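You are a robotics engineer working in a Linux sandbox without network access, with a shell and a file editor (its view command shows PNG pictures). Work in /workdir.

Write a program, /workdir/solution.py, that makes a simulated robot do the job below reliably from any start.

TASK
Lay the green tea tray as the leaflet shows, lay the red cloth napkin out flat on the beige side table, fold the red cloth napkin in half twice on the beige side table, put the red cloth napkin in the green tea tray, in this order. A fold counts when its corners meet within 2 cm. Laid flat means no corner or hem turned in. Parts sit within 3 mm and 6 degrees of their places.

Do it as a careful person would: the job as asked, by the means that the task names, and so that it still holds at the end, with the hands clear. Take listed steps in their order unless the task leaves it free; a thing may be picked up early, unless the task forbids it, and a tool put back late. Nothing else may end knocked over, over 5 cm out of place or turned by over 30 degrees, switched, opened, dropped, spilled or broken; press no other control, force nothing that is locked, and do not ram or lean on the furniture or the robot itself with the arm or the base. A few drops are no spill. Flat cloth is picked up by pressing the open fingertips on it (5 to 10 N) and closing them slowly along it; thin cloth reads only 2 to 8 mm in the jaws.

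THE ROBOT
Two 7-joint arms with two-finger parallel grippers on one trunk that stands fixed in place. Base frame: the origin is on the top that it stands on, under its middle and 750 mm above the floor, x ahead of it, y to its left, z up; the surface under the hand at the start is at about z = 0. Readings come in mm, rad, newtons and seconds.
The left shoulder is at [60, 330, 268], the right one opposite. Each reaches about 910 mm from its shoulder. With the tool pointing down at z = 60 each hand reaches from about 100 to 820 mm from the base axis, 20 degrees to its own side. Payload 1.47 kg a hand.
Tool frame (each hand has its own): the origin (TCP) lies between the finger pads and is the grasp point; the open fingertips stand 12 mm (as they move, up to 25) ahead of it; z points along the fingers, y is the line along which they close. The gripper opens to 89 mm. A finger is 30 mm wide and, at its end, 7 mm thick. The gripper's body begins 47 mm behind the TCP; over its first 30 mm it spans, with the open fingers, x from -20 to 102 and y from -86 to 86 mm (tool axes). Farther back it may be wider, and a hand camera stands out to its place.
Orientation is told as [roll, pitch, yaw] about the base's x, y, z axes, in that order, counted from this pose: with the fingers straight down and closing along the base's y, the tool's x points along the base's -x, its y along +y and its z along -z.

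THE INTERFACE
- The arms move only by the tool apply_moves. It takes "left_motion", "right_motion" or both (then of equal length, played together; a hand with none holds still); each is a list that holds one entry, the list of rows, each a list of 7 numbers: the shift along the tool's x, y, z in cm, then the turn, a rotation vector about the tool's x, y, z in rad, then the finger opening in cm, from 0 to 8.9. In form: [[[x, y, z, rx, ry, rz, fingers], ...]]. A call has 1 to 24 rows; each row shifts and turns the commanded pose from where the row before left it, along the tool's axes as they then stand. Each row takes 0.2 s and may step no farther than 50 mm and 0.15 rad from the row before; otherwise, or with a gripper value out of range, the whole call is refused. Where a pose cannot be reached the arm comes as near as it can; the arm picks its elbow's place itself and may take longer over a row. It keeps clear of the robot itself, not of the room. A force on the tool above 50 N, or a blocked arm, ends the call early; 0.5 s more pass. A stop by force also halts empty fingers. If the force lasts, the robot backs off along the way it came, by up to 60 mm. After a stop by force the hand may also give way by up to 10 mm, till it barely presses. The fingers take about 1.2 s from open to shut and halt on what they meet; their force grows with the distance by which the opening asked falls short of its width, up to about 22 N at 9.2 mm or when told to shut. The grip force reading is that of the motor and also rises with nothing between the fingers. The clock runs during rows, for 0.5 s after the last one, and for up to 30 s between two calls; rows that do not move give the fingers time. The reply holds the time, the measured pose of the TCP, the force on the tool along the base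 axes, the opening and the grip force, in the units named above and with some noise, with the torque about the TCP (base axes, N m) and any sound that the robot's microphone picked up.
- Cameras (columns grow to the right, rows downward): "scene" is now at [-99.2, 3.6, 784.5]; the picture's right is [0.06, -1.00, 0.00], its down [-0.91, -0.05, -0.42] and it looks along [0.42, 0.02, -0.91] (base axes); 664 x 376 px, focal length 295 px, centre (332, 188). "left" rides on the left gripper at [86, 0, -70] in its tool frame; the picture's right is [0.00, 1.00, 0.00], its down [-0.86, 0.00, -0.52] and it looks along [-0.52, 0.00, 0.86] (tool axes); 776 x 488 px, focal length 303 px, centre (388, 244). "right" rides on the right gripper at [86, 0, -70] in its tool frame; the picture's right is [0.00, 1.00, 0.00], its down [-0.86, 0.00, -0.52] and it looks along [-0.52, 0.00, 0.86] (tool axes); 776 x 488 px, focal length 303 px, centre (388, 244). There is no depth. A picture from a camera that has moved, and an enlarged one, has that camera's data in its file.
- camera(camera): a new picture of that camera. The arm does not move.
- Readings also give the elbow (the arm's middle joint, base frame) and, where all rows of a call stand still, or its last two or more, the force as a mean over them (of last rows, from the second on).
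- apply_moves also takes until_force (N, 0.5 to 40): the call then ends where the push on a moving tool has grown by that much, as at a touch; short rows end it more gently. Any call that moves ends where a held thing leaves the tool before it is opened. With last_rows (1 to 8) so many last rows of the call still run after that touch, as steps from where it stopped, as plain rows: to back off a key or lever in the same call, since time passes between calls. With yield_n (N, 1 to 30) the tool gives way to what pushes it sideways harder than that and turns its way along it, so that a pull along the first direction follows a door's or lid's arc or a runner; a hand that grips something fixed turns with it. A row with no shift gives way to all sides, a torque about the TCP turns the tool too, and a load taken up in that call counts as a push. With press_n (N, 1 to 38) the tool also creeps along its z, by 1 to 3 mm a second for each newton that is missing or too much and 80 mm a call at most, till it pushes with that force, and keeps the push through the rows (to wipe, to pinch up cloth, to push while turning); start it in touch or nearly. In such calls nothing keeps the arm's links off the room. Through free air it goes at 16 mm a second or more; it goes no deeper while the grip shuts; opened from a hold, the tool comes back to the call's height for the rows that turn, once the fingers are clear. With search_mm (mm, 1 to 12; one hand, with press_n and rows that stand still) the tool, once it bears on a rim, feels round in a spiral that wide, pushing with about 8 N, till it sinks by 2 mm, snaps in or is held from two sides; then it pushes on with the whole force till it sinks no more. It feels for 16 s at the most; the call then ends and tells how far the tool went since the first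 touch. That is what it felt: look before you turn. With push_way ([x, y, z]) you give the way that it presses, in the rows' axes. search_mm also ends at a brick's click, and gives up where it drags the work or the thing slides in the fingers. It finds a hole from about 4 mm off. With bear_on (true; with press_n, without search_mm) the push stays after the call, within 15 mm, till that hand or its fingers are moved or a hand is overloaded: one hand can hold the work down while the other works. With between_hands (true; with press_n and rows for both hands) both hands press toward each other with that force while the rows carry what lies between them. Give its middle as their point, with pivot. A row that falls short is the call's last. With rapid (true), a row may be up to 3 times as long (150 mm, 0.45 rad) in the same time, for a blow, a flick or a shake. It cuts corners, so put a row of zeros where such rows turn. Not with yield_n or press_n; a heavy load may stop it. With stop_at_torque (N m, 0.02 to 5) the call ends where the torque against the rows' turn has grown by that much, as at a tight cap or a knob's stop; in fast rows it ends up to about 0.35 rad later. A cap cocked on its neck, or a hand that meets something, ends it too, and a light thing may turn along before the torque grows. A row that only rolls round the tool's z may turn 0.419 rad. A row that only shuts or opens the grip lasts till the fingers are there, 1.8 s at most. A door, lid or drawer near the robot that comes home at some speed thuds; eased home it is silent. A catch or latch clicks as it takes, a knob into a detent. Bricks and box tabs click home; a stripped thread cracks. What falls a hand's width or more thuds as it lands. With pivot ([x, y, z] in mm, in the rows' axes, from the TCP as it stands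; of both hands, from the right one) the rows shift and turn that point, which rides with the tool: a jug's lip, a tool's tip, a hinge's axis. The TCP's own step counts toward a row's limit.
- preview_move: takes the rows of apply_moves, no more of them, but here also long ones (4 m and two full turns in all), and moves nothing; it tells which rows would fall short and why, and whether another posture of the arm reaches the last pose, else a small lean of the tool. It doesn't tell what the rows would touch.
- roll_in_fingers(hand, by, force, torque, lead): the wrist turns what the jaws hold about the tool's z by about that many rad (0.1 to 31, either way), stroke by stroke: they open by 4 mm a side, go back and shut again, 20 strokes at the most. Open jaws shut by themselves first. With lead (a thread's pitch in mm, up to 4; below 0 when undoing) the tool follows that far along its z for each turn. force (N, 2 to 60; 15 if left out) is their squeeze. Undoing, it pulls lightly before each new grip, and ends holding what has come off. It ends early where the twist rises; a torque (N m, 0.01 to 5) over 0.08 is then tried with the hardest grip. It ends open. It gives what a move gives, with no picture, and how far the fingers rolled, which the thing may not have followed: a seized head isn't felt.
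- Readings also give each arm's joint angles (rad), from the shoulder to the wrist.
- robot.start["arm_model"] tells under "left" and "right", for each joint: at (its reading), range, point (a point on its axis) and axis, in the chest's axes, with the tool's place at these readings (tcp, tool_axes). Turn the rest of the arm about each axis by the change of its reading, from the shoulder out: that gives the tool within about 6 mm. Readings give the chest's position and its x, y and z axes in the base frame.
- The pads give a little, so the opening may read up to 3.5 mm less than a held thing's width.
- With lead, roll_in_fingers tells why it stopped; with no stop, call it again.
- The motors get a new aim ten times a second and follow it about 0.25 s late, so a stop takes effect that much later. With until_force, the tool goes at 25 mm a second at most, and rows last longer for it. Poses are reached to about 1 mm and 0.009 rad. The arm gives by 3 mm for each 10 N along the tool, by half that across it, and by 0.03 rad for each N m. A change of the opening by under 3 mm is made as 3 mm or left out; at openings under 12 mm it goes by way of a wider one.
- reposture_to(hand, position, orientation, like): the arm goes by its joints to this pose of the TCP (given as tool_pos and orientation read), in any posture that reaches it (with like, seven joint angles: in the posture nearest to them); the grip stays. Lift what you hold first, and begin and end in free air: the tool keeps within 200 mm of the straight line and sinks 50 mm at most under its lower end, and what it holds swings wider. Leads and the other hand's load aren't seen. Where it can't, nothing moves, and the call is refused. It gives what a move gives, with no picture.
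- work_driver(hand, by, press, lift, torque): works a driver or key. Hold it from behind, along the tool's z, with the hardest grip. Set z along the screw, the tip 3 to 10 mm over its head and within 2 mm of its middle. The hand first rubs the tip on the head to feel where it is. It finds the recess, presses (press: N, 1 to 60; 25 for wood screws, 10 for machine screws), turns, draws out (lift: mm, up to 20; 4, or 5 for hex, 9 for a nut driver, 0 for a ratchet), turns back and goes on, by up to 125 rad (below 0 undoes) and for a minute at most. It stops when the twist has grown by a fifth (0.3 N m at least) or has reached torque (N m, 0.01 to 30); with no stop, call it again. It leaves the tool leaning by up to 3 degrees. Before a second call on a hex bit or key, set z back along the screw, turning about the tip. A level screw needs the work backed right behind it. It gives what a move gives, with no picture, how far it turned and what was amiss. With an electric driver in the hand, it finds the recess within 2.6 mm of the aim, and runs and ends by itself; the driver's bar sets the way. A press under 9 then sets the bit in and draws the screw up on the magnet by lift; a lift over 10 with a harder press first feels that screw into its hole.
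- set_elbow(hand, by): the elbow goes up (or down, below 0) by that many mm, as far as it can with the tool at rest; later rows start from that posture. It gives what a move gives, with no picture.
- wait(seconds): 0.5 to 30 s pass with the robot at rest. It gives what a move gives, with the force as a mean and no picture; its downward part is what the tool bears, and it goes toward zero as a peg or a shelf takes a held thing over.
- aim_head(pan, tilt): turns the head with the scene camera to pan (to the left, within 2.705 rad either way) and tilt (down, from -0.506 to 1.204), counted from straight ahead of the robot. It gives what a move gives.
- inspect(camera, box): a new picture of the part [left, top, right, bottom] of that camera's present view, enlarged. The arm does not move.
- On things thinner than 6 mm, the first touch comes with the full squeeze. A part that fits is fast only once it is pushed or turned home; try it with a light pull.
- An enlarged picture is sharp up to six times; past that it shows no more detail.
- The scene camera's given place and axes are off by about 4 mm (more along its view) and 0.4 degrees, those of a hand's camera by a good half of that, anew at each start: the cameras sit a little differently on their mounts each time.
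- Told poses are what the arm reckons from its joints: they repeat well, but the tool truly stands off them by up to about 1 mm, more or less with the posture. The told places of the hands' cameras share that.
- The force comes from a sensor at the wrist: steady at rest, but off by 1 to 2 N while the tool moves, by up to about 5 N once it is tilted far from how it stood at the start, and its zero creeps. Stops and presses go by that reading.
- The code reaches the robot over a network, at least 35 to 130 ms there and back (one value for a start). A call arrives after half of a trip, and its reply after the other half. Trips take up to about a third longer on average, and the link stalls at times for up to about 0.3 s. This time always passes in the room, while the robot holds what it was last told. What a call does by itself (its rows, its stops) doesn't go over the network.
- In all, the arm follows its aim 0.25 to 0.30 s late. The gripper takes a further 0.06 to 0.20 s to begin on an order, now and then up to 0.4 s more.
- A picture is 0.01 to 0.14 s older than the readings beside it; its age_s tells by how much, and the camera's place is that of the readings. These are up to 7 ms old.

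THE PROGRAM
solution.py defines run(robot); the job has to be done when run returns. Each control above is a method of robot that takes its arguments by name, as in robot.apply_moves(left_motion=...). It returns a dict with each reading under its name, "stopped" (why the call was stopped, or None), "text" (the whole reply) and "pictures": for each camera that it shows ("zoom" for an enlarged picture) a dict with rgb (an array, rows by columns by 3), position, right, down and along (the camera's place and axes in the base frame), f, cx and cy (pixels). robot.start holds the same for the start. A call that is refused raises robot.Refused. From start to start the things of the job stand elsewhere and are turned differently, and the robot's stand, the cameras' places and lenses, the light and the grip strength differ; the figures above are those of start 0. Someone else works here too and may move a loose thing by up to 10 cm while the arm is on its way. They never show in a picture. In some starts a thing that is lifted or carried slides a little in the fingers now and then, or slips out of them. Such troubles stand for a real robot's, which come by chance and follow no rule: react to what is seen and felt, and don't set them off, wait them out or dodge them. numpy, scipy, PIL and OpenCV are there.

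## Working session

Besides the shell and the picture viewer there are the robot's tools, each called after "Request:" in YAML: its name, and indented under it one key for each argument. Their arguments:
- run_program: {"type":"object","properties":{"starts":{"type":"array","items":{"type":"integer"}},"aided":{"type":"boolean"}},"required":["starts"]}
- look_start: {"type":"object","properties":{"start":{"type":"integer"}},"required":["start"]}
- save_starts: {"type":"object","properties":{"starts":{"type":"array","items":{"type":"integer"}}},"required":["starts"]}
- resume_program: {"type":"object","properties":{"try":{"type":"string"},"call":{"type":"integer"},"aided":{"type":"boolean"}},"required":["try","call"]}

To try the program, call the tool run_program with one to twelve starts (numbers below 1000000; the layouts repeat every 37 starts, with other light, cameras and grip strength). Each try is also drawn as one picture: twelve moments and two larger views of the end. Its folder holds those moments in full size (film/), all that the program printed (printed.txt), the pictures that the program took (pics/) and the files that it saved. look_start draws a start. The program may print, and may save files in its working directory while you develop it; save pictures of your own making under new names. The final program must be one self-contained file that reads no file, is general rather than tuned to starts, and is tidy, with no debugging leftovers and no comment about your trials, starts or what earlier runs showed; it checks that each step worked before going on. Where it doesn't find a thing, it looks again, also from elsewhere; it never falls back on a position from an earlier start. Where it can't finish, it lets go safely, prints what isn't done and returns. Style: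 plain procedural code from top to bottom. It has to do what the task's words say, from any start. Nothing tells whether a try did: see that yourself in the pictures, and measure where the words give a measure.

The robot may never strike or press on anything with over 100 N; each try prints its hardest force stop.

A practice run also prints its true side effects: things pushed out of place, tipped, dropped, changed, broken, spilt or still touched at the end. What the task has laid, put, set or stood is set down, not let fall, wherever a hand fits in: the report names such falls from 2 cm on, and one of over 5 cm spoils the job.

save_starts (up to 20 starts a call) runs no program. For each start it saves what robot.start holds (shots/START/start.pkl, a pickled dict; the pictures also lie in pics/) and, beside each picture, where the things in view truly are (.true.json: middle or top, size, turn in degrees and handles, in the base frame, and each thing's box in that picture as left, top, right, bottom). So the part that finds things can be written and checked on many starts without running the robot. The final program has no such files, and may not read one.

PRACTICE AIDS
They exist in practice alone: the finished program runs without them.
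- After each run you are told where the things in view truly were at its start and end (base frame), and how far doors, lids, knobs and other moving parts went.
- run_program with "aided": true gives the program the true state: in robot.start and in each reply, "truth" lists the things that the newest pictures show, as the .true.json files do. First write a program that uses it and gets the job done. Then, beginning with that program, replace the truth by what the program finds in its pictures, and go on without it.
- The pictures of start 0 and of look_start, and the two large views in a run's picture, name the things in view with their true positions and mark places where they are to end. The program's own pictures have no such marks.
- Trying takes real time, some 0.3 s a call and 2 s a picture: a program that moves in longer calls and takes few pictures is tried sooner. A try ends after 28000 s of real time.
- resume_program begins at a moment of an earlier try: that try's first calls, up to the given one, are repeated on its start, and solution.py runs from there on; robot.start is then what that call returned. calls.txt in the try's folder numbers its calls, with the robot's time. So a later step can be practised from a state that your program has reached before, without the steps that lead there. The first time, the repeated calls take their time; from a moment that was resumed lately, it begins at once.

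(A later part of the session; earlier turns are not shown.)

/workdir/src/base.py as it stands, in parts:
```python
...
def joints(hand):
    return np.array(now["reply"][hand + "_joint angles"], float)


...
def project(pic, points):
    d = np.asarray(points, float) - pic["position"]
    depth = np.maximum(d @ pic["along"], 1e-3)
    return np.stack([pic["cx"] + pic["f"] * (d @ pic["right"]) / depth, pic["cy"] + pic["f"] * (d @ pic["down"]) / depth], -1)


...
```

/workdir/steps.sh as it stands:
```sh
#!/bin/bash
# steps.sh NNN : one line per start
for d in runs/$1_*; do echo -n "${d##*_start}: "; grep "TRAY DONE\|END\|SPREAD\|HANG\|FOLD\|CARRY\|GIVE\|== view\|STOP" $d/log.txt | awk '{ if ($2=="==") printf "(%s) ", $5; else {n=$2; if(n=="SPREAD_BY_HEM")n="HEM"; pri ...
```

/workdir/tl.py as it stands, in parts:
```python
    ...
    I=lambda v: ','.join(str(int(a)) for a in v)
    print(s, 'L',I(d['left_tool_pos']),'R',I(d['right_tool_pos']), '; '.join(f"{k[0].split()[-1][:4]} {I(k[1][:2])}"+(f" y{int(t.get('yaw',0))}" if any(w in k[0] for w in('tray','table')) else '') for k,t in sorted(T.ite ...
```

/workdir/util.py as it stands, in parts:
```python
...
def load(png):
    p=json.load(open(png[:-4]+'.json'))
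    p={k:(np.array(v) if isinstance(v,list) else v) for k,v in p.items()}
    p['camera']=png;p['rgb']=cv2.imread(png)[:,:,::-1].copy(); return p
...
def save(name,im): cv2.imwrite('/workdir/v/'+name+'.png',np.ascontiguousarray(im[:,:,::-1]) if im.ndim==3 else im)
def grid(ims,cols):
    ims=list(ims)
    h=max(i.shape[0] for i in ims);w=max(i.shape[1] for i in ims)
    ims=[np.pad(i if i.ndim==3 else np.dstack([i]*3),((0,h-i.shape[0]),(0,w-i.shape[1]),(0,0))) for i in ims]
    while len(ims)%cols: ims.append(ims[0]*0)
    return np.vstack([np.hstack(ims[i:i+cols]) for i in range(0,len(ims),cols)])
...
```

```bash
cd /workdir && cat src/fold.py; ./steps.sh 077
```

```text
# ---------------------------------------------------------------- folding the napkin and putting it in the tray

def strip_room(middle, along):
    """How far a strip that lies there is inside the space where it can be folded again and drawn away."""
    fin, wrist, far_end, far_wrist = (in_frame(middle, along, *uv) for uv in ((82, -72), (360, 0), (-SIDE / 2, 0), (-293, 0)))
    turn = 300 * (along - azimuth("right", fin) - 0.36)
    return np.min([slack("right", fin), slack("left", far_end), turn, now["table"][1][1] - 62 - wrist[..., 1], 712 - reach("left", far_wrist)], 0)


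def closer_stripe(hand, stripe, inset, yaw, gap):
    """Hover over the end of a stripe and find it again from there; None if it has gone."""
    shape = hover(hand, stripe[0] + inset * heading(stripe[1]), yaw, gap)
    return None if shape is None else find_stripe(shape, *stripe, 12.0, 0.12)


def fold_once(shape):
    """Pinch up both ends of the middle stripe, let the halves hang side by side and lay them down.

    Returns whether the napkin lay so that it could be tried.
    """
    middle, line, _, _ = box_of(shape)
    sides, spots, holds = {"left": 1, "right": -1}, {}, {}
    way = max((line % (np.pi / 2) - k * np.pi / 2 for k in (0, 1)), key=lambda w: min(line_room(middle, w, 0.0, 144.0), 5) - abs(w))
    stripes = {h: find_stripe(shape, in_frame(middle, way, 0.0, s * SIDE / 2), way - s * np.pi / 2) for h, s in sides.items()}
    if any(s is None for s in stripes.values()) or line_room(middle, way, 0.0, 144.0) < -5 or len(now["tried"]) > 2:
        return False
    note("FOLD1")
    now["tried"].append(middle)
    lane = find_lane(sides, 146.0, FOLD, 0.0, (0, 0.1, 0.2, 0.3, 0.4), (SIDE / 2, SIDE), lambda p, w: np.interp(strip_room(p, w + np.pi / 2), [-500, 0, 20], [-1000, 0, 10]))
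    make_way(stripes["left"][0])
    for hand, side in sides.items():
        yaw = either_way(hand, stripes[hand][0], way + np.pi / 2, lane[1] - way, lane_ends(lane, side * 146.0))
        stripe = closer_stripe(hand, stripes[hand], 13.0, yaw, 38.0)
        if stripe is None:
            return True
        spots[hand], holds[hand] = stripe[0] + 13 * heading(stripe[1]) - 1.0 * heading(way), (side, yaw - way, 0.0)
    widths = pinch(spots, 38.0)
    if widths.min() < 1.35 or widths.max() > 6:
        unpinch(HANDS, 38.0)
        return True
    forget_napkin()
    middle, way, half = held_line(sides, lane)
    if bear(holds, lifting(middle, way, half - 1, lane, half - 2)):
        half = stretch(320.0) / 2 - 3
        leaves("hang1", lane[1])
        if bear(holds, landing(lane, half)):
            leave(HANDS, lane[1])
            now["napkin"], now["folds"] = lane[0] - 65 * heading(lane[1]), [lane[1]]
            return True
    give_up_hold(HANDS)
    return True


def folded_once(shape):
    _, _, (length, breadth), full = box_of(shape)
    return len(now["folds"]) == 1 and 303 < length < 327 and 143 < breadth < 163 and full > 0.945


def tilted(tip, way, angle, gap):
    """A stop for a hand whose wrist leans toward a direction, given the place of the fingertip on that side."""
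    lean = lean_to(way, angle)
    return {"p": tip + rot([*lean, 0.0]) @ at(-gap / 2 * heading(way), tips_ahead(gap)), "lean": lean, "grip": gap}


def straddle(edge, way, inset, tilt):
    """Pin the cloth inside an edge with one fingertip of the right hand, and close the other on it from outside."""
    def pinned(z, gap):
        return tilted(at(edge - inset * heading(way), z), way + np.pi, -tilt, gap)

    move({"right": [pinned(28.0, inset + 16)]})
    move({"right": [pinned(-3.0, inset + 16)]}, 3.0, until_force=3.0)
    move({"right": [{"rows": 4}]}, press_n=5.0)
    z = position("right")[2] - pinned(0.0, inset + 16)["p"][2]
    move({"right": [dict(pinned(z, 14.0), rows=8)]}, press_n=5.0)
    move({"right": [pinned(position("right")[2] - pinned(0.0, 14.0)["p"][2], 6.0)]}, press_n=5.0)
    squeeze(["right"], press_n=5.0)
    note("straddle", width("right"), now["reply"]["right_grip_force"], "z", z, inset, tilt)
    return width("right")


def lift_fin(fin, along):
    """Take the standing ridge of the strip's spine with the right hand and raise it, so that the strip's end gapes."""
    lean = 0.14 if slack("right", fin) < 5 else 0.0
    above, down = (held_at(at(fin, z + 8 * lean), lean_to(along, -lean)) for z in (26.0, 5.8))
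    move({"right": [above, dict(down, step=8), {"grip": 14.0, "rows": 3}]})
    squeeze(["right"])
    note("fin", width("right"), now["reply"]["right_grip_force"])
    if width("right") < 1.3:
        go("right", p=at(fin, 55.0), grip=38.0)
        straddle(in_frame(fin, along, 0.0, -7.0), along - np.pi / 2, 21.0, 0.04)
    if width("right") > 1.3:
        move({"right": [held_at(at(fin, 20.0), lean_to(along, -lean)), held_at(at(in_frame(fin, along, 0.0, 10.0), 46.0), lean_to(along, -0.4))]}, 12.0)
    return width("right") > 1.3


def fold_again(strip):
    """Raise the strip's left end with the right hand, slide a finger of the left under it and turn it over to the other end.

    Returns whether the strip lay so that it could be tried.
    """
    middle, line, (length, breadth), _ = box_of(strip)
    along, end, spine = line % np.pi, length / 2 - 2, breadth / 2
    note("FOLD2", strip_room(middle, along))
    if strip_room(middle, along) < -25 or len(now["tried"]) > 3:
        return False
    now["tried"].append(middle)
    take_turn("right")
    post, corner = in_frame(middle, along, [end - 100, end - 25], [7 - spine, 20 - spine])
    seen = come_over("right", strip, post, np.clip(azimuth("right", post) + 0.45, along, along + 0.1), 30.0, corner)
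    if seen is None:
        return True
    middle, fin = middle + seen - post, seen + 40 * heading(along)

    def scoop(u, v, z, angle, gap):
        return tilted(at(in_frame(middle, along, u, v), z), along, angle, gap)

    if lift_fin(fin, along):
        under = 58 - spine
        travel("left", at(in_frame(middle, along, end + 90, under), 150.0), along + np.pi / 2, grip=60.0)
        glide({"left": [scoop(end + 48, under, 38, 0.75, 60.0), scoop(end + 28, under, 7, 0.75, 60.0)]})
        move({"left": [scoop(end - 14, under, 7, 0.75, 60.0)]}, 10.0)
        lowered = held_at(at(in_frame(fin, along, 0.0, 5.0), 18.0), lean_to(along, -0.3))
        move({"left": [scoop(end - 22, under + 15, 9, 0.75, 60.0), scoop(end - 27, 14, 17, 0.95, 44.0)], "right": [{}, lowered]}, 7.0)
        move({"left": [dict(scoop(end - 29, 14, 19, 1.0, 14.0), rows=5), scoop(end - 29, 14, 19, 1.0, 6.0)]})
        squeeze(["left"])
        note("scoop", width("left"), now["reply"]["left_grip_force"])
        film("scoop")
    go("right", grip=20.0, rows=2)
    move({"right": [{"p": position("right") + [0, 0, 30], "step": 12}, {"p": position("right") + at(-100 * heading(along), 110)}]})
    park("right")
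    if 1.4 < width("left") < 7:
        arc = [scoop(u, 14 - 4 * (u < 0), z, angle, 0.0) for u, z, angle in ARC + ((19 - end, 17, -0.6),)]
        if glide({"left": arc}, 20.0):
            now.update(napkin=middle - 79 * heading(along), folds=[along - np.pi / 2, along], tried=[])
        go("left", grip=20.0, rows=2)
        off = position("left") - at(25 * heading(along), 0.0)
        move({"left": [{"p": off + [0, 0, 35], "step": 8}, {"p": off + [0, 0, 110], "lean": lean_to(along, -0.2)}]})
        go("left", p=position("left") + [0, 60, 80], lean=(0.0, 0.0))
    elif position("left")[2] < 100:
        move({"left": [scoop(end - 27, 14, 12, 0.8, 50.0), scoop(end + 28, 14, 7, 0.75, 50.0), scoop(end + 48, 14, 60, 0.5, 50.0)]}, 12.0)
        go("left", p=at(position("left"), HOVER), lean=(0.0, 0.0))
    return True


def folded_twice(shape):
    _, _, sides, full = box_of(shape)
    return len(now["folds"]) == 2 and 144 < sides[1] and sides[0] < 168 and full > 0.925


def side_of(shape, way):
    """The middle of the folded napkin's side that faces about a direction, and the way that it faces."""
    middle, line, _, _ = box_of(shape)
    way = way + wrap(4 * (line - way)) / 4
    covered = read(shape, "patch", in_frame(middle, way, np.arange(0.0, 130.0, 0.5)[:, None], [-15, 0, 15]))
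    return middle + 0.5 * covered.mean(1).sum() * heading(way), way


def draw_into_tray(shape):
    """Take the napkin at its last fold, turn it toward the tray and draw it, low, over the rim."""
    fold, inset, tilt = ((1, 24.0, 0.0), (1, 32.0, 0.03), (0, 22.0, 0.06), (1, 40.0, 0.0), (0, 26.0, 0.0))[len(now["tried"]) % 5]
    (edge, way), into = side_of(shape, now["folds"][fold]), now["row"][2] - np.pi / 2
    now["tried"].append(edge)
    take_turn("right")
    yaw = min(way - np.pi / 2, azimuth("right", edge) - 0.32)
    edge = come_over("right", shape, edge, yaw, 38.0)
    if edge is None:
        return
    if straddle(edge, way, inset, tilt) > 1.3:
        film("held")
        keep(tag("held_r"), picture("right"))
        pivot = fingertips("right")[:2] - 95 * heading(way)
        course = [(in_frame(now["row"][:2], into, d, -139.0), into, 0.0, z) for d, z in INTO_TRAY if d > min((pivot - now["row"][:2]) @ heading(into) + 110, 30)]
        aim = into + wrap(np.arctan2(*(course[0][0] - pivot)[::-1]) - into)
        frames = [(pivot + 95 * heading(w), w, 0.0, 12.0) for w in np.linspace(way, aim, 2 + int(abs(aim - way) / 0.35))]
        frames.append((pivot + 100 * heading(aim), aim, 0.0, 32.0))
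        holds = {"right": (0, yaw - way, 0.0)}
        if bear(holds, frames, 15.0):
            film("turned")
            bear(holds, course, 15.0)
        turned = yaw_and_lean("right")[0] - yaw + way
        now["napkin"], now["folds"] = position("right")[:2] - 70 * heading(turned), [w + turned - way for w in now["folds"]]
        way = turned
    leave(["right"], way, 22.0, 5.0)


def in_tray(shape):
    return on_tray(shape["outline"], 2.0).all()


def do_napkin():
    """Look at the napkin and take the step that is due, until it lies folded in the tray."""
    now["napkin"] = np.mean(now["cloth"], 0) if now["cloth"] else work_spot()
    for hand in HANDS[::-1]:
        park(hand)
    call("aim_head", pan=0.0, tilt=1.1)
    now.update(leaflet=leaflet_corner(picture("scene")), cloth=[])
    forget_napkin()
    for _ in range(50):
        time_check()
        shape = view_napkin()
        if in_tray(shape):
            return folded_twice(shape)
        try:
            if folded_twice(shape):
                note("CARRY")
                draw_into_tray(shape)
            elif not ((folded_once(shape) and fold_again(shape)) or (lies_flat(shape) and fold_once(shape))):
                unfold(shape)
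        except RuntimeError as trouble:
            print(trouble)
            let_everything_go()
    return False
10: 346:TRAY (0.24) 356:HANG (0.39) 393:SPREAD 412:STOP (0.33) 450:SPREAD (0.4) 511:SPREAD (0.67) 570:HEM (0.93) 626:HEM (0.92) 693:HEM (0.96) 747:HEM (0.98) 808:HEM (1.0) 869:FOLD1 (0.5) 921:FOLD2 978:END 
15: 354:TRAY (0.2) 359:HANG (0.35) 408:SPREAD (0.44) 478:SPREAD (0.75) 534:SPREAD (0.65) 610:SPREAD (0.8) 665:HEM (0.84) 728:HEM (0.99) 791:FOLD1 (0.5) 844:FOLD2 (0.26) 902:CARRY 971:END 
16: 87:STOP 211:STOP 347:TRAY (0.15) 355:HANG (0.17) 369:HANG (0.34) 414:SPREAD (0.38) 487:SPREAD (0.45) 549:HEM (0.77) 614:HEM (0.84) 683:HEM (0.97) 750:FOLD1 (0.49) 795:FOLD2 (0.25) 856:CARRY 928:END 
17: 392:TRAY (0.18) 400:HANG (0.32) 443:SPREAD (0.39) 497:SPREAD (0.75) 555:HEM (0.94) 614:HEM (0.96) 681:FOLD1 (0.51) 728:FOLD2 (0.27) 792:CARRY (0.27) 854:END 
19: 203:STOP 358:TRAY (0.15) 367:HANG (0.2) 382:HANG (0.46) 414:SPREAD (0.62) 482:SPREAD (0.73) 533:SPREAD (0.74) 604:HEM (0.92) 669:HEM (0.93) 742:HEM (0.98) 808:HEM (0.98) 866:HEM (1.0) 931:FOLD1 979:END 
21: 375:TRAY (0.19) 386:HANG (0.19) 402:HANG (0.37) 443:SPREAD (0.45) 508:HEM (0.96) 571:FOLD1 (0.49) 615:FOLD2 (0.49) 655:FOLD2 (0.26) 705:CARRY (0.26) 781:END 
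22: 338:TRAY (0.16) 346:HANG (0.25) 384:HANG (0.38) 431:SPREAD (0.53) 498:SPREAD (0.78) 556:HEM (0.83) 614:HEM (0.97) 671:FOLD1 (0.5) 714:FOLD2 (0.25) 765:CARRY (0.27) 832:END 
29: 396:TRAY (0.26) 403:HANG (0.39) 440:SPREAD (0.52) 496:HEM (0.92) 564:HEM (0.99) 620:FOLD1 (0.51) 672:FOLD2 (0.49) 716:HEM (0.52) 773:SPREAD (0.8) 833:HEM (0.97) 900:FOLD1 (0.5) 954:FOLD2 1001:END 
33: 406:TRAY (0.2) 414:HANG (0.42) 447:SPREAD (0.55) 507:HEM (0.97) 560:FOLD1 (0.5) 607:FOLD2 (0.27) 668:CARRY 743:END 
35: 399:TRAY (0.19) 407:HANG (0.31) 456:SPREAD (0.52) 507:SPREAD (0.71) 562:HEM (0.97) 626:HEM (0.96) 679:HEM (0.98) 739:HEM (1.0) 794:FOLD1 (0.53) 836:FOLD2 (0.26) 888:CARRY (0.26) 926:CARRY 978:END 
36: 157:END 
7: 82:STOP 332:TRAY (0.21) 341:HANG (0.29) 354:HANG (0.34) 389:SPREAD (0.44) 443:HEM (0.74) 500:HEM (0.99) 561:FOLD1 (0.49) 612:FOLD2 (0.27) 668:CARRY 735:END 
```

```bash
cd /workdir && for s in 17 21 33 35; do d=$(ls -d runs/077_*start$s); echo "== $s"; awk '/FOLD1/{f=1} f' $d/log.txt | grep -v "closer\|lane\|TEXT" | cut -c1-260; cat $d/printed.txt | head -5; done
```

```text
== 17
681 FOLD1
704 pinch {'left': (2.1, 24.8, 38.0), 'right': (2.1, 25.2, 38.0)}
710   == hang1 along [ 13  10 -10   6] across [303  -7 -15 296] z [15 15 16 14] tips z [157, 157] w [2.1, 2.1]
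728   == view open 0.51 top 16.0 [[334, 369, 2], [267, 60, 1], [263, 55, 1], [324, 363, 1]] sides [316, 6, 313, 11] diag [321, 308]
728   saw 0.48 [320.36 151.79] 0.97 1 [([411, 24], 89, 1.0), ([471, 336], 93, 1.0), ([266, 55], 101, 1.0), ([327, 359], 121, 0.8)]
728 FOLD2 0.2
752 fin 2.1 24.7
767 scoop 2.1 24.8
767   == scoop open 0.47 top 37.0 [[334, 364, 1], [274, 63, 1], [270, 60, 1], [320, 340, 1]] sides [306, 5, 284, 27] diag [310, 280]
792   == view open 0.27 top 20.0 [[267, 59, 8], [272, 58, 1], [270, 50, 1], [258, 63, 3]] sides [8, 8, 17, 11] diag [11, 15]
792   saw 0.25 [164.81 160.52] 0.94 2 [([450, 170], 103, 1.0), ([298, 204], 106, 1.0), ([422, 25], 112, 0.9), ([260, 63], 116, 0.8)]
792 CARRY
825 straddle 3.2 24.4 z 2.13 24.0 0.0
825   == held open 0.24 top 40.0 [[253, 82, 7], [266, 65, 1], [264, 57, 2], [251, 73, 2]] sides [22, 8, 20, 10] diag [27, 17]
840   == turned open 0.23 top 68.0 [[442, 34, 7], [434, 60, 1], [438, 67, 1], [446, 49, 1]] sides [27, 8, 19, 16] diag [33, 16]
854   == view open 0.27 top 23.0 [[392, -145, 8], [365, -115, 5], [365, -113, 6], [382, -124, 5]] sides [40, 2, 20, 23] diag [41, 19]
854   saw 0.26 [177. 168.] 0.88 2 [([215, -272], 97, 1.0), ([211, -122], 101, 0.3), ([360, -282], 109, 0.4), ([381, -123], 124, 0.2)]
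854 END 35.5
napkin False
== 21
571 FOLD1
593 pinch {'left': (2.0, 28.2, 38.0), 'right': (2.0, 27.5, 38.0)}
598   == hang1 along [ -3   2 -11  -8] across [-11 297 298 -11] z [14 10 14 21] tips z [157, 159] w [2.0, 2.0]
615   == view open 0.49 top 16.0 [[293, 39, 1], [385, 338, 1], [384, 338, 2], [295, 40, 12]] sides [312, 1, 311, 11] diag [312, 311]
615   saw 0.47 [314.23 153.58] 0.97 1 [([528, 296], 93, 1.0), ([292, 42], 93, 1.0), ([435, -2], 96, 1.0), ([383, 338], 104, 1.0)]
615 FOLD2 2.0
627 fin 1.7 27.9
641 scoop 0.3 28.3
641   == scoop open 0.45 top 39.0 [[300, 42, 1], [390, 331, 1], [391, 332, 3], [302, 43, 13]] sides [302, 2, 302, 12] diag [303, 301]
655   == view open 0.49 top 16.0 [[300, 42, 1], [386, 336, 1], [385, 338, 2], [302, 43, 13]] sides [306, 2, 306, 12] diag [307, 305]
655   saw 0.47 [315.24 153.86] 0.95 1 [([525, 305], 93, 1.0), ([299, 45], 95, 1.0), ([385, 338], 96, 1.0), ([444, 1], 97, 1.0)]
655 FOLD2 -5.21
668 fin 1.7 28.2
682 scoop 2.0 27.9
682   == scoop open 0.46 top 25.0 [[303, 43, 1], [387, 333, 4], [386, 332, 11], [305, 44, 14]] sides [301, 7, 299, 13] diag [300, 300]
705   == view open 0.26 top 17.0 [[302, 42, 1], [304, 69, 6], [304, 57, 6], [304, 37, 1]] sides [27, 12, 20, 5] diag [15, 32]
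705   saw 0.25 [162.2  160.77] 0.95 2 [([343, 196], 97, 1.0), ([495, 146], 102, 1.0), ([305, 40], 103, 0.3), ([448, 0], 105, 0.6)]
705 CARRY
749 straddle 6.8 3.0 z 1.93 24.0 0.0
749   == held open 0.25 top 22.0 [[299, 39, 1], [301, 65, 6], [301, 54, 6], [301, 34, 1]] sides [26, 11, 20, 5] diag [15, 31]
764   == turned open 0.25 top 45.0 [[474, 72, 1], [468, 41, 4], [468, 50, 3], [472, 76, 1]] sides [31, 9, 26, 4] diag [22, 35]
781   == view open 0.26 top 20.0 [[374, -200, 5], [375, -233, 9], [375, -227, 7], [372, -199, 5]] sides [33, 6, 28, 2] diag [27, 34]
781   saw 0.27 [171.  157.5] 0.98 2 [([371, -198], 96, 0.3), ([217, -370], 99, 1.0), ([368, -370], 101, 1.0), ([220, -199], 103, 0.3)]
781 END 30.5
napkin False
== 33
560 FOLD1
582 pinch {'left': (2.1, 27.8, 38.0), 'right': (2.1, 28.2, 38.0)}
588   == hang1 along [6 5 3 4] across [303 -12  -3 304] z [16 14 17 20] tips z [159, 158] w [2.1, 2.1]
607   == view open 0.5 top 16.0 [[356, 191, 1], [361, -124, 1], [357, -118, 1], [353, 195, 1]] sides [315, 7, 313, 5] diag [309, 319]
607   saw 0.47 [319.56 150.49] 0.97 1 [([500, 198], 87, 1.0), ([504, -123], 92, 1.0), ([354, 193], 93, 1.0), ([362, -123], 113, 1.0)]
607 FOLD2 17.45
624 fin 2.1 26.1
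640 scoop 2.1 26.3
640   == scoop open 0.47 top 45.0 [[357, 191, 5], [366, -118, 1], [361, -111, 1], [347, 173, 30]] sides [309, 8, 285, 32] diag [302, 293]
668   == view open 0.27 top 24.0 [[357, -119, 8], [367, -120, 1], [364, -115, 1], [356, -127, 9]] sides [12, 5, 16, 8] diag [10, 15]
668   saw 0.26 [163.76 161.4 ] 0.96 2 [([355, -125], 90, 0.7), ([353, 29], 106, 1.0), ([513, 32], 106, 1.0), ([505, -126], 119, 0.6)]
668 CARRY
695 straddle 3.2 28.0 z 1.83 24.0 0.0
695   == held open 0.24 top 37.0 [[352, -109, 6], [365, -119, 1], [363, -114, 1], [355, -126, 11]] sides [17, 5, 17, 17] diag [13, 15]
713   == turned open 0.24 top 51.0 [[527, -109, 6], [521, -90, 1], [521, -95, 1], [533, -89, 11]] sides [20, 5, 16, 21] diag [16, 15]
743 END 27.2
FAILED the napkin was not found
== 35
794 FOLD1
813 pinch {'left': (2.0, 26.5, 38.0), 'right': (2.0, 25.7, 38.0)}
819   == hang1 along [ -7 -16  -5  -6] across [300   0 -11 299] z [16 28 16 19] tips z [160, 159] w [2.0, 2.0]
836   == view open 0.53 top 17.0 [[351, 187, 7], [364, -113, 15], [360, -126, 1], [363, 189, 8]] sides [300, 19, 315, 12] diag [313, 302]
836   saw 0.49 [324. 153.] 0.98 1 [([505, 199], 83, 0.9), ([504, -126], 87, 1.0), ([352, 192], 101, 1.0), ([361, -123], 123, 0.7)]
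836 FOLD2 19.77
849 fin 2.0 25.9
864 scoop 2.0 25.8
864   == scoop open 0.47 top 40.0 [[357, 191, 17], [370, -104, 15], [366, -118, 1], [363, 186, 13]] sides [295, 20, 304, 8] diag [309, 290]
888   == view open 0.26 top 27.0 [[361, -126, 17], [371, -115, 12], [366, -127, 1], [358, -115, 13]] sides [15, 17, 18, 12] diag [16, 13]
888   saw 0.25 [162.  157.5] 0.96 2 [([514, -118], 96, 0.4), ([356, 30], 101, 1.0), ([510, 35], 101, 1.0), ([357, -123], 106, 0.9)]
888 CARRY
913 straddle 0.0 21.2 z 1.83 24.0 0.0
926   == view open 0.26 top 28.0 [[360, -122, 16], [371, -110, 11], [365, -123, 1], [357, -110, 12]] sides [17, 17, 18, 13] diag [15, 14]
926   saw 0.25 [160.5 157.5] 0.97 2 [([510, -119], 97, 0.3), ([358, 36], 103, 1.0), ([512, 36], 105, 1.0), ([358, -119], 107, 0.8)]
926 CARRY
950 straddle 2.0 22.8 z 1.71 32.0 0.03
950   == held open 0.23 top 37.0 [[356, -129, 16], [367, -118, 11], [361, -130, 1], [357, -109, 11]] sides [16, 16, 23, 20] diag [15, 13]
966   == turned open 0.25 top 45.0 [[489, -48, 15], [475, -58, 10], [484, -45, 1], [486, -79, 4]] sides [17, 18, 34, 33] diag [15, 24]
978 END 41.0
FAILED time is up
```

```bash
cd /workdir && for s in 7 15 16 22; do d=$(ls -d runs/077_*start$s); echo "== $s"; awk '/FOLD1/{f=1} f' $d/log.txt | grep -v "closer\|lane\|TEXT" | cut -c1-260; cat $d/printed.txt | head -5; done; cat pk.py views.py
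```

```text
== 7
561 FOLD1
589 pinch {'left': (1.9, 27.8, 38.0), 'right': (1.9, 28.4, 38.0)}
594   == hang1 along [ 5 -4 -6 -4] across [303  -6 -10 302] z [15 24 14 20] tips z [159, 159] w [1.9, 1.9]
612   == view open 0.49 top 15.0 [[375, 244, 1], [382, -71, 6], [370, -70, 9], [378, 242, 3]] sides [315, 12, 312, 4] diag [314, 313]
612   saw 0.49 [322.55 155.71] 0.96 1 [([525, 250], 90, 1.0), ([525, -73], 95, 1.0), ([372, -69], 96, 1.0), ([379, 244], 106, 1.0)]
612 FOLD2 19.01
630 fin 1.6 25.6
644 scoop 1.9 27.8
644   == scoop open 0.49 top 38.0 [[381, 246, 11], [386, -64, 7], [376, -61, 11], [391, 245, 16]] sides [310, 11, 306, 11] diag [307, 309]
668   == view open 0.27 top 17.0 [[379, -74, 2], [385, -65, 1], [378, -65, 2], [385, -75, 1]] sides [10, 7, 12, 6] diag [9, 10]
668   saw 0.25 [162.11 160.28] 0.96 2 [([540, 82], 97, 1.0), ([377, 82], 99, 1.0), ([383, -72], 105, 1.0), ([534, -73], 106, 1.0)]
668 CARRY
691 straddle 3.5 27.6 z 1.83 24.0 0.0
691   == held open 0.25 top 19.0 [[378, -76, 2], [384, -68, 1], [377, -67, 2], [384, -78, 1]] sides [10, 7, 13, 6] diag [9, 10]
708   == turned open 0.24 top 49.0 [[541, -29, 1], [531, -33, 1], [537, -36, 2], [535, -26, 1]] sides [10, 6, 10, 6] diag [8, 8]
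735 END 28.8
FAILED the napkin was not found
== 15
791 FOLD1
819 pinch {'left': (2.0, 28.5, 38.0), 'right': (2.0, 28.1, 38.0)}
824   == hang1 along [0 1 5 8] across [-11 301 303   5] z [18 16 14 27] tips z [158, 158] w [2.0, 2.0]
844   == view open 0.5 top 16.0 [[350, -39, 1], [380, 274, 2], [387, 275, 1], [374, -22, 1]] sides [314, 7, 297, 29] diag [316, 296]
844   saw 0.48 [324.03 153.99] 0.96 1 [([533, 265], 82, 0.9), ([503, -58], 90, 1.0), ([383, 272], 102, 1.0), ([354, -38], 106, 1.0)]
844 FOLD2 21.14
862 fin 2.0 27.6
876 scoop 2.0 27.8
876   == scoop open 0.47 top 44.0 [[356, -29, 1], [390, 273, 20], [386, 275, 16], [380, -15, 1]] sides [304, 6, 290, 27] diag [305, 288]
902   == view open 0.26 top 17.0 [[357, -32, 1], [355, -47, 1], [354, -47, 3], [380, -18, 1]] sides [15, 2, 39, 26] diag [15, 38]
902   saw 0.25 [162.2  157.09] 0.96 2 [([371, 106], 97, 0.9), ([528, 88], 101, 1.0), ([358, -47], 102, 1.0), ([507, -63], 113, 0.9)]
902 CARRY
944 straddle 6.8 3.5 z 1.73 24.0 0.0
944   == held open 0.25 top 18.0 [[354, -37, 1], [351, -52, 1], [350, -51, 3], [377, -24, 1]] sides [15, 2, 38, 26] diag [14, 38]
961   == turned open 0.24 top 45.0 [[516, -27, 1], [523, -15, 1], [524, -17, 2], [490, -32, 1]] sides [13, 2, 37, 26] diag [12, 37]
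971 END 42.5
FAILED time is up
== 16
750 FOLD1
772 pinch {'left': (1.9, 22.4, 38.0), 'right': (1.9, 23.1, 38.0)}
779   == hang1 along [ 0 -8 -1  4] across [-11  -5 294 300] z [15 18 16 17] tips z [159, 158] w [1.9, 1.9]
795   == view open 0.49 top 16.0 [[356, -121, 1], [355, -115, 2], [354, 191, 1], [363, 194, 1]] sides [6, 306, 9, 315] diag [312, 309]
795   saw 0.47 [318.11 151.39] 0.96 1 [([501, 195], 90, 1.0), ([501, -123], 90, 1.0), ([358, -121], 104, 1.0), ([353, 186], 109, 1.0)]
795 FOLD2 21.29
814 fin 1.9 23.1
831 scoop 1.9 23.0
831   == scoop open 0.48 top 45.0 [[360, -116, 1], [359, -109, 2], [358, 193, 10], [364, 193, 6]] sides [7, 302, 7, 309] diag [309, 302]
856   == view open 0.25 top 18.0 [[360, -117, 1], [362, -117, 2], [353, -125, 7], [356, -124, 8]] sides [2, 13, 3, 10] diag [12, 11]
856   saw 0.25 [162.  160.5] 0.94 2 [([352, -124], 95, 1.0), ([509, 23], 103, 1.0), ([350, 26], 105, 1.0), ([500, -132], 118, 0.7)]
856 CARRY
899 straddle 6.4 3.1 z 2.03 24.0 0.0
899   == held open 0.25 top 23.0 [[356, -119, 1], [358, -119, 2], [348, -127, 7], [351, -126, 7]] sides [2, 13, 3, 10] diag [12, 11]
916   == turned open 0.24 top 45.0 [[510, -85, 1], [508, -85, 2], [518, -83, 5], [515, -85, 6]] sides [2, 10, 3, 7] diag [9, 8]
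928 END 40.9
FAILED time is up
== 22
671 FOLD1
690 pinch {'left': (2.0, 24.3, 38.0), 'right': (2.0, 24.3, 38.0)}
696   == hang1 along [-7 -6 10 -4] across [-12 301 303   3] z [16 17 17 29] tips z [158, 158] w [2.0, 2.0]
714   == view open 0.5 top 17.0 [[376, -75, 1], [372, 239, 8], [380, 243, 1], [394, -68, 2]] sides [314, 11, 311, 19] diag [318, 307]
714   saw 0.49 [322.51 154.25] 0.97 1 [([521, 249], 83, 0.9), ([521, -75], 87, 1.0), ([372, -72], 101, 1.0), ([368, 241], 102, 1.0)]
714 FOLD2 31.86
728 fin 2.0 25.0
742 scoop 2.0 25.3
742   == scoop open 0.47 top 44.0 [[381, -67, 1], [380, 238, 9], [377, 243, 6], [399, -62, 1]] sides [305, 6, 305, 18] diag [310, 300]
765   == view open 0.25 top 19.0 [[380, -73, 1], [382, -76, 1], [377, -75, 12], [397, -69, 1]] sides [3, 12, 23, 17] diag [11, 16]
765   saw 0.25 [162.  157.5] 0.97 2 [([371, -72], 97, 1.0), ([370, 78], 99, 1.0), ([529, 76], 101, 1.0), ([522, -78], 121, 0.6)]
765 CARRY
796 straddle 3.6 24.7 z 1.93 24.0 0.0
796   == held open 0.24 top 22.0 [[376, -81, 1], [377, -84, 1], [374, -81, 13], [391, -77, 1]] sides [3, 12, 21, 15] diag [12, 15]
813   == turned open 0.24 top 46.0 [[532, -52, 1], [531, -51, 1], [534, -56, 13], [518, -48, 1]] sides [1, 13, 21, 14] diag [12, 13]
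832   == view open 0.27 top 23.0 [[367, -313, 5], [372, -314, 5], [373, -317, 12], [356, -315, 5]] sides [5, 7, 18, 11] diag [10, 16]
832   saw 0.25 [163.57 157.23] 0.96 2 [([215, -466], 101, 1.0), ([369, -313], 101, 1.0), ([206, -320], 106, 0.5), ([369, -467], 110, 1.0)]
832 END 36.0
napkin True
from util import *
import sys
# pk.py cols width patterns... : sheet of kept pictures
cols,w=int(sys.argv[1]),int(sys.argv[2]); ims=[]
for f in [f for a in sys.argv[3:] for f in sorted(glob.glob(a))]:
    im=pickle.load(open(f,'rb'))['pic']['rgb']; im=cv2.resize(im,(w,int(w*im.shape[0]/im.shape[1])),interpolation=cv2.INTER_AREA)
    cv2.putText(im,f.split('/')[-2][:3]+f.split('start')[-1].split('/')[0].rjust(3)+' '+f.split('/')[-1][:-4],(3,14),0,.45,(255,0,255),1); ims.append(im)
save('a',grid(ims,cols))
from util import *
import sys,os
# views.py cols res dirs_or_files... : all napkin views of a run
cols,res=int(sys.argv[1]),float(sys.argv[2]); half=float(os.environ.get('HALF',230))
pats=sys.argv[3:] or [max(glob.glob('runs/*'),key=os.path.getmtime)]
ims=[]
for p in pats:
  for q in sorted(glob.glob(p)):
    for f in sorted(glob.glob(q+'/*_view.pkl')) if os.path.isdir(q) else [q]:
        d=pickle.load(open(f,'rb')); sh=d['shape']; sh={**sh,'patch':sh['patch'].astype('f'),'stripes':sh['stripes'].astype('f')}
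        t=[t for t in d['truth'] or [] if 'napkin' in t['name']]; t=t[0] if t else None
        im=shape_pic(sh,half,res,t,rect(d['pic'],sh['middle'],2,half,res))
        cv2.putText(im,f"{f.split('_start')[-1][:-9]} {sh['share']:.2f}"+(f"/{t['lies_open']}" if t else ''),(3,12),0,.42,(160,0,160),1); ims.append(im)
save('a',grid(ims,cols))
```

```bash
cd /workdir && fs=""; for s in 17 21 33 35; do d=$(ls -d runs/077_*start$s); fs="$fs $(ls $d/*_view.pkl | tail -4)"; done; HALF=170 python3 views.py 4 0.8 $fs; cp v/a.png v/b.png; ls runs/077_*start33 | head -80; cat util.py
```

```text
0414_view.pkl
0416_hover_l.pkl
0446_view.pkl
0449_hover_l.pkl
0453_hover_r.pkl
0488_taut.pkl
0506_view.pkl
0510_hover_l.pkl
0513_hover_r.pkl
0535_taut.pkl
0544_landed.pkl
0560_view.pkl
0563_hover_l.pkl
0566_hover_r.pkl
0588_hang1.pkl
0607_view.pkl
0613_hover_r.pkl
0640_scoop.pkl
0668_view.pkl
0683_hover_r.pkl
0695_held.pkl
0695_held_r.pkl
0713_turned.pkl
calls.txt
film
film.png
joints.txt
log.txt
pics
printed.txt
solution.py
import json,cv2,numpy as np,pickle,glob
exec(open('/workdir/src/base.py').read())
exec(open('/workdir/src/see.py').read())
np.set_printoptions(precision=2,suppress=True,linewidth=170)
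def load(png):
    p=json.load(open(png[:-4]+'.json'))
    p={k:(np.array(v) if isinstance(v,list) else v) for k,v in p.items()}
    p['camera']=png;p['rgb']=cv2.imread(png)[:,:,::-1].copy(); return p
def rect(pic,c,z,half,res):
    g=np.arange(-half,half+1e-6,res)
    X,Y=np.meshgrid(c[0]-g,c[1]-g,indexing='ij')
    uv=project(pic,np.stack([X,Y,np.full_like(X,z)],-1)).astype('f')
    return cv2.remap(pic['rgb'],uv[...,0]-.5,uv[...,1]-.5,cv2.INTER_LINEAR)
def save(name,im): cv2.imwrite('/workdir/v/'+name+'.png',np.ascontiguousarray(im[:,:,::-1]) if im.ndim==3 else im)
def grid(ims,cols):
    ims=list(ims)
    h=max(i.shape[0] for i in ims);w=max(i.shape[1] for i in ims)
    ims=[np.pad(i if i.ndim==3 else np.dstack([i]*3),((0,h-i.shape[0]),(0,w-i.shape[1]),(0,0))) for i in ims]
    while len(ims)%cols: ims.append(ims[0]*0)
    return np.vstack([np.hstack(ims[i:i+cols]) for i in range(0,len(ims),cols)])
def circ(c,r,z,n=90):
    a=np.linspace(0,2*np.pi,n); return np.stack([c[0]+r*np.cos(a),c[1]+r*np.sin(a),np.full(n,z)],-1)
def draw(im,pic,P,col=(255,0,255),k=1):
    uv=(project(pic,P)*k-.5)*16
    cv2.polylines(im,[uv.astype(np.int32)],False,col,1,cv2.LINE_AA,4)
exec(open('/workdir/src/napsee.py').read())
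def shape_pic(shape,half=250,res=1.0,d=None,rgb=None):
    c=shape['middle']; 
    if rgb is None:
        g=np.arange(-half,half,res); X,Y=np.meshgrid(c[0]-g,c[1]-g,indexing='ij'); P=np.dstack([X,Y])
        im=np.dstack([read(shape,'patch',P)*150+read(shape,'stripes',P)*100,read(shape,'stripes',P)*200,0*X]).astype(np.uint8)
    else: im=rgb.copy()
    px=lambda q:(int((half-(q[1]-c[1]))/res),int((half-(q[0]-c[0]))/res))
    for q,h in zip(shape['outline'],shape['hidden']):
        if h: cv2.circle(im,px(q),1,(0,0,255),-1)
    for h in hems_of(shape):
        for q in h['points']: cv2.circle(im,px(q),1,(0,0,255),-1)
        cv2.putText(im,f"{np.linalg.norm(h['points'][0]-h['points'][-1]):.0f}",px(h['points'].mean(0)-16*heading(h['ways'][0])+[-5,12]),0,.45,(0,0,0),1)
    for t in [t for t in tips_of(shape) if t['square']>0.55]:
        cv2.line(im,px(t['p']),px(t['p']+28*heading(t['way'])),(0,255,0),1); cv2.putText(im,f"{t['square']:.1f}",tuple(np.array(px(t['p']))+[-15,-4]),0,.45,(0,70,0) if rgb is not None else (0,255,0),1)
    for i,p in enumerate(d['own_corners'] if d else []):
        cv2.circle(im,px(p),3,(0,255,255),1); cv2.putText(im,f'{i}:{int(p[2])}',tuple(np.array(px(p))+[4,10]),0,.4,(0,0,255),1)
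    return im
```

View /workdir/v/b.png

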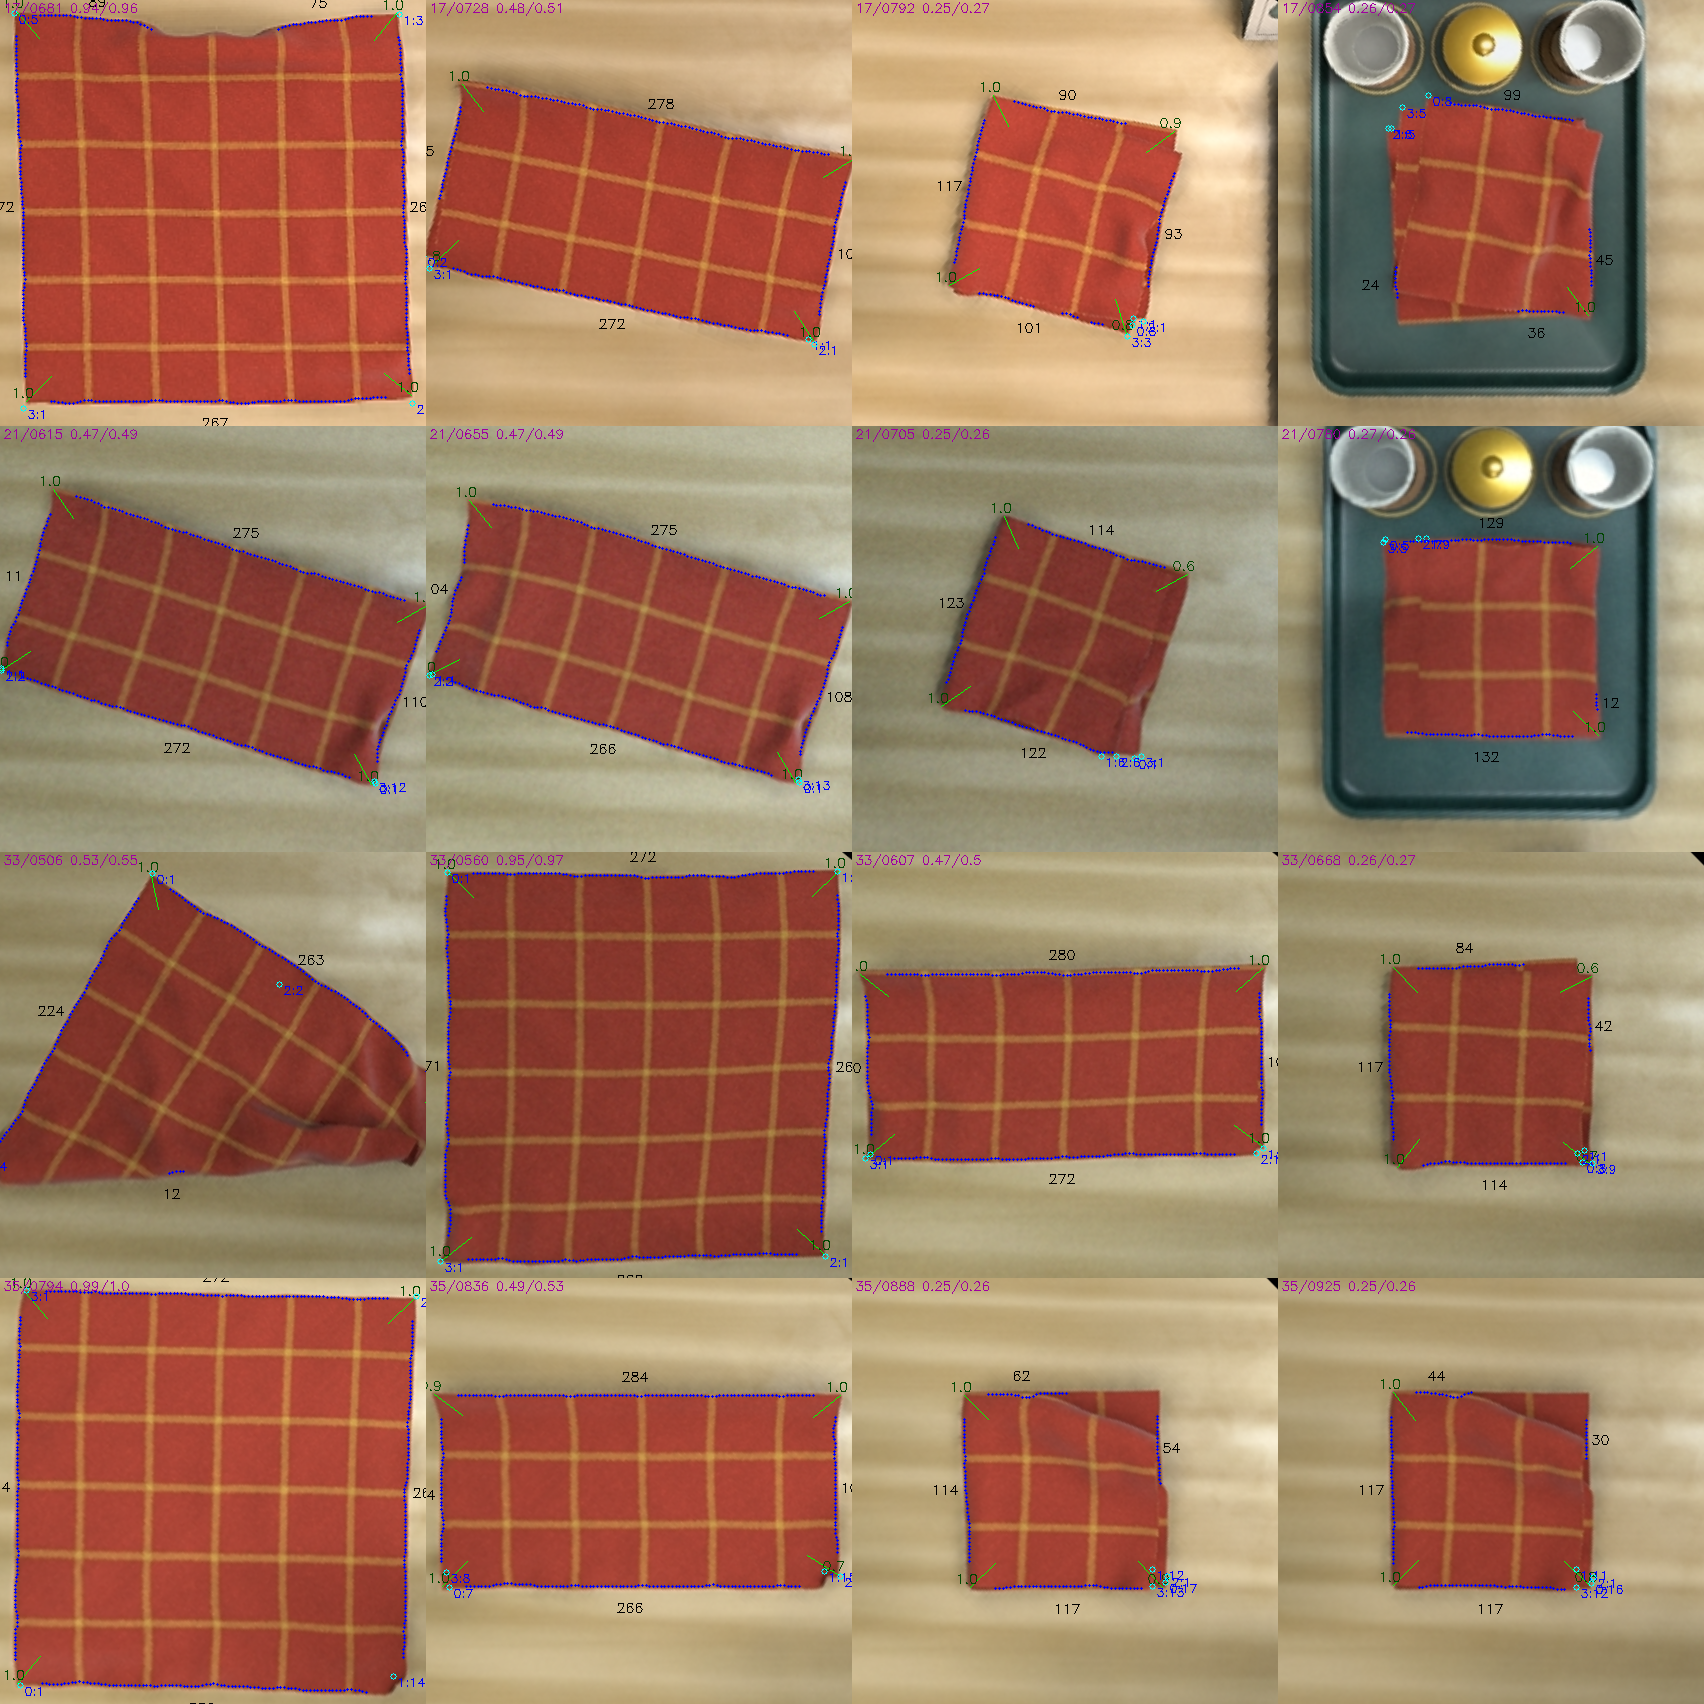

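```bash
cd /workdir && cat > t34.py <<'EOF'
from util import *
import sys
ims=[]
for s in (17,33,22,7,15,16):
    d=glob.glob(f'runs/077_*start{s}')[0]
    for pat in ('*_held_r.pkl','*_held.pkl','*_turned.pkl'):
        f=sorted(glob.glob(d+'/'+pat))[-1]; q=pickle.load(open(f,'rb')); pic=q['pic']
        tp=np.array(q['reply']['right_tool_pos'])
        uv=project(pic,tp).astype(int)
        im=pic['rgb']
        if 'held_r' in pat: im=im[60:400,150:630]
        else:
            x0,y0=np.clip(uv[0]-80,0,664-160),np.clip(uv[1]-45,0,376-113); im=im[y0:y0+113,x0:x0+160]
        im=cv2.resize(im,(420,297),interpolation=cv2.INTER_CUBIC); cv2.putText(im,f'{s} {pat}',(3,14),0,.5,(255,0,255),1); ims.append(im)
save('a',grid([ims[i] for i in (0,1,2,9,3,4,5,10,6,7,8,11,12,13,15,16)],4))
EOF
python3 t34.py; python3 - <<'EOF'
import json,glob
for s,t0,t1 in ((15,918,948),(17,808,827)):
    d=glob.glob(f'/workdir/runs/077_*start{s}')[0]
    for l in open(d+'/joints.txt'):
        r=json.loads(l)
        if t0<r[1]<t1: print(s,r[0],r[1],r[8],r[12],r[13])
EOF
```

```text
15 apply_moves 919.0 [451.4, 96.2, 26.5] [-0.8, -0.1, 1.1] 40.8
15 apply_moves 920.5 [451.5, 96.5, 26.1] [-1.7, -0.6, 5.0] 40.8
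15 apply_moves 922.7 [449.6, 84.3, 27.3] [0.2, 0.9, 4.4] 14.8
15 apply_moves 924.1 [449.6, 78.2, 27.0] [-0.3, 0.9, 4.0] 6.0
15 apply_moves 925.0 [449.6, 78.2, 27.0] [-0.2, 0.6, 4.3] 6.0
15 apply_moves 930.6 [449.6, 78.2, 27.0] [-0.1, 0.7, 4.2] 6.0
15 apply_moves 932.0 [449.9, 78.0, 26.9] [-0.7, -1.3, 6.2] 6.8
15 apply_moves 937.7 [449.9, 78.0, 26.9] [-0.9, -1.3, 6.3] 6.8
15 apply_moves 938.5 [449.8, 77.7, 27.0] [-0.5, -0.2, 4.7] 6.8
15 apply_moves 944.1 [449.8, 77.7, 27.0] [-0.5, -0.2, 4.7] 6.8
15 apply_moves 945.8 [448.9, 77.4, 32.8] [-0.3, -0.3, 0.0] 3.6
15 apply_moves 947.1 [479.0, 69.2, 35.6] [-0.1, -0.6, 0.0] 3.6
17 apply_moves 810.9 [378.5, 186.7, 26.8] [0.0, 1.1, 1.7] 40.7
17 apply_moves 812.3 [378.7, 186.9, 26.5] [-0.5, 0.6, 5.1] 41.2
17 apply_moves 814.5 [376.8, 173.8, 28.0] [0.2, 1.5, 3.1] 13.6
17 apply_moves 815.9 [375.6, 169.9, 27.7] [0.6, 1.7, 4.1] 5.3
17 apply_moves 816.6 [375.6, 169.9, 27.7] [0.5, 1.7, 4.1] 5.3
17 apply_moves 822.2 [375.6, 169.9, 27.7] [0.5, 1.6, 4.1] 5.3
17 apply_moves 823.5 [375.7, 169.6, 27.6] [0.2, 1.6, 4.5] 6.4
17 apply_moves 824.7 [375.9, 170.3, 27.5] [-0.1, 1.4, 4.5] 3.2
17 apply_moves 825.7 [375.6, 167.9, 32.3] [0.0, 0.8, 0.0] 3.2
17 apply_moves 826.9 [405.1, 158.1, 35.7] [-0.6, 0.9, -0.2] 3.2
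```

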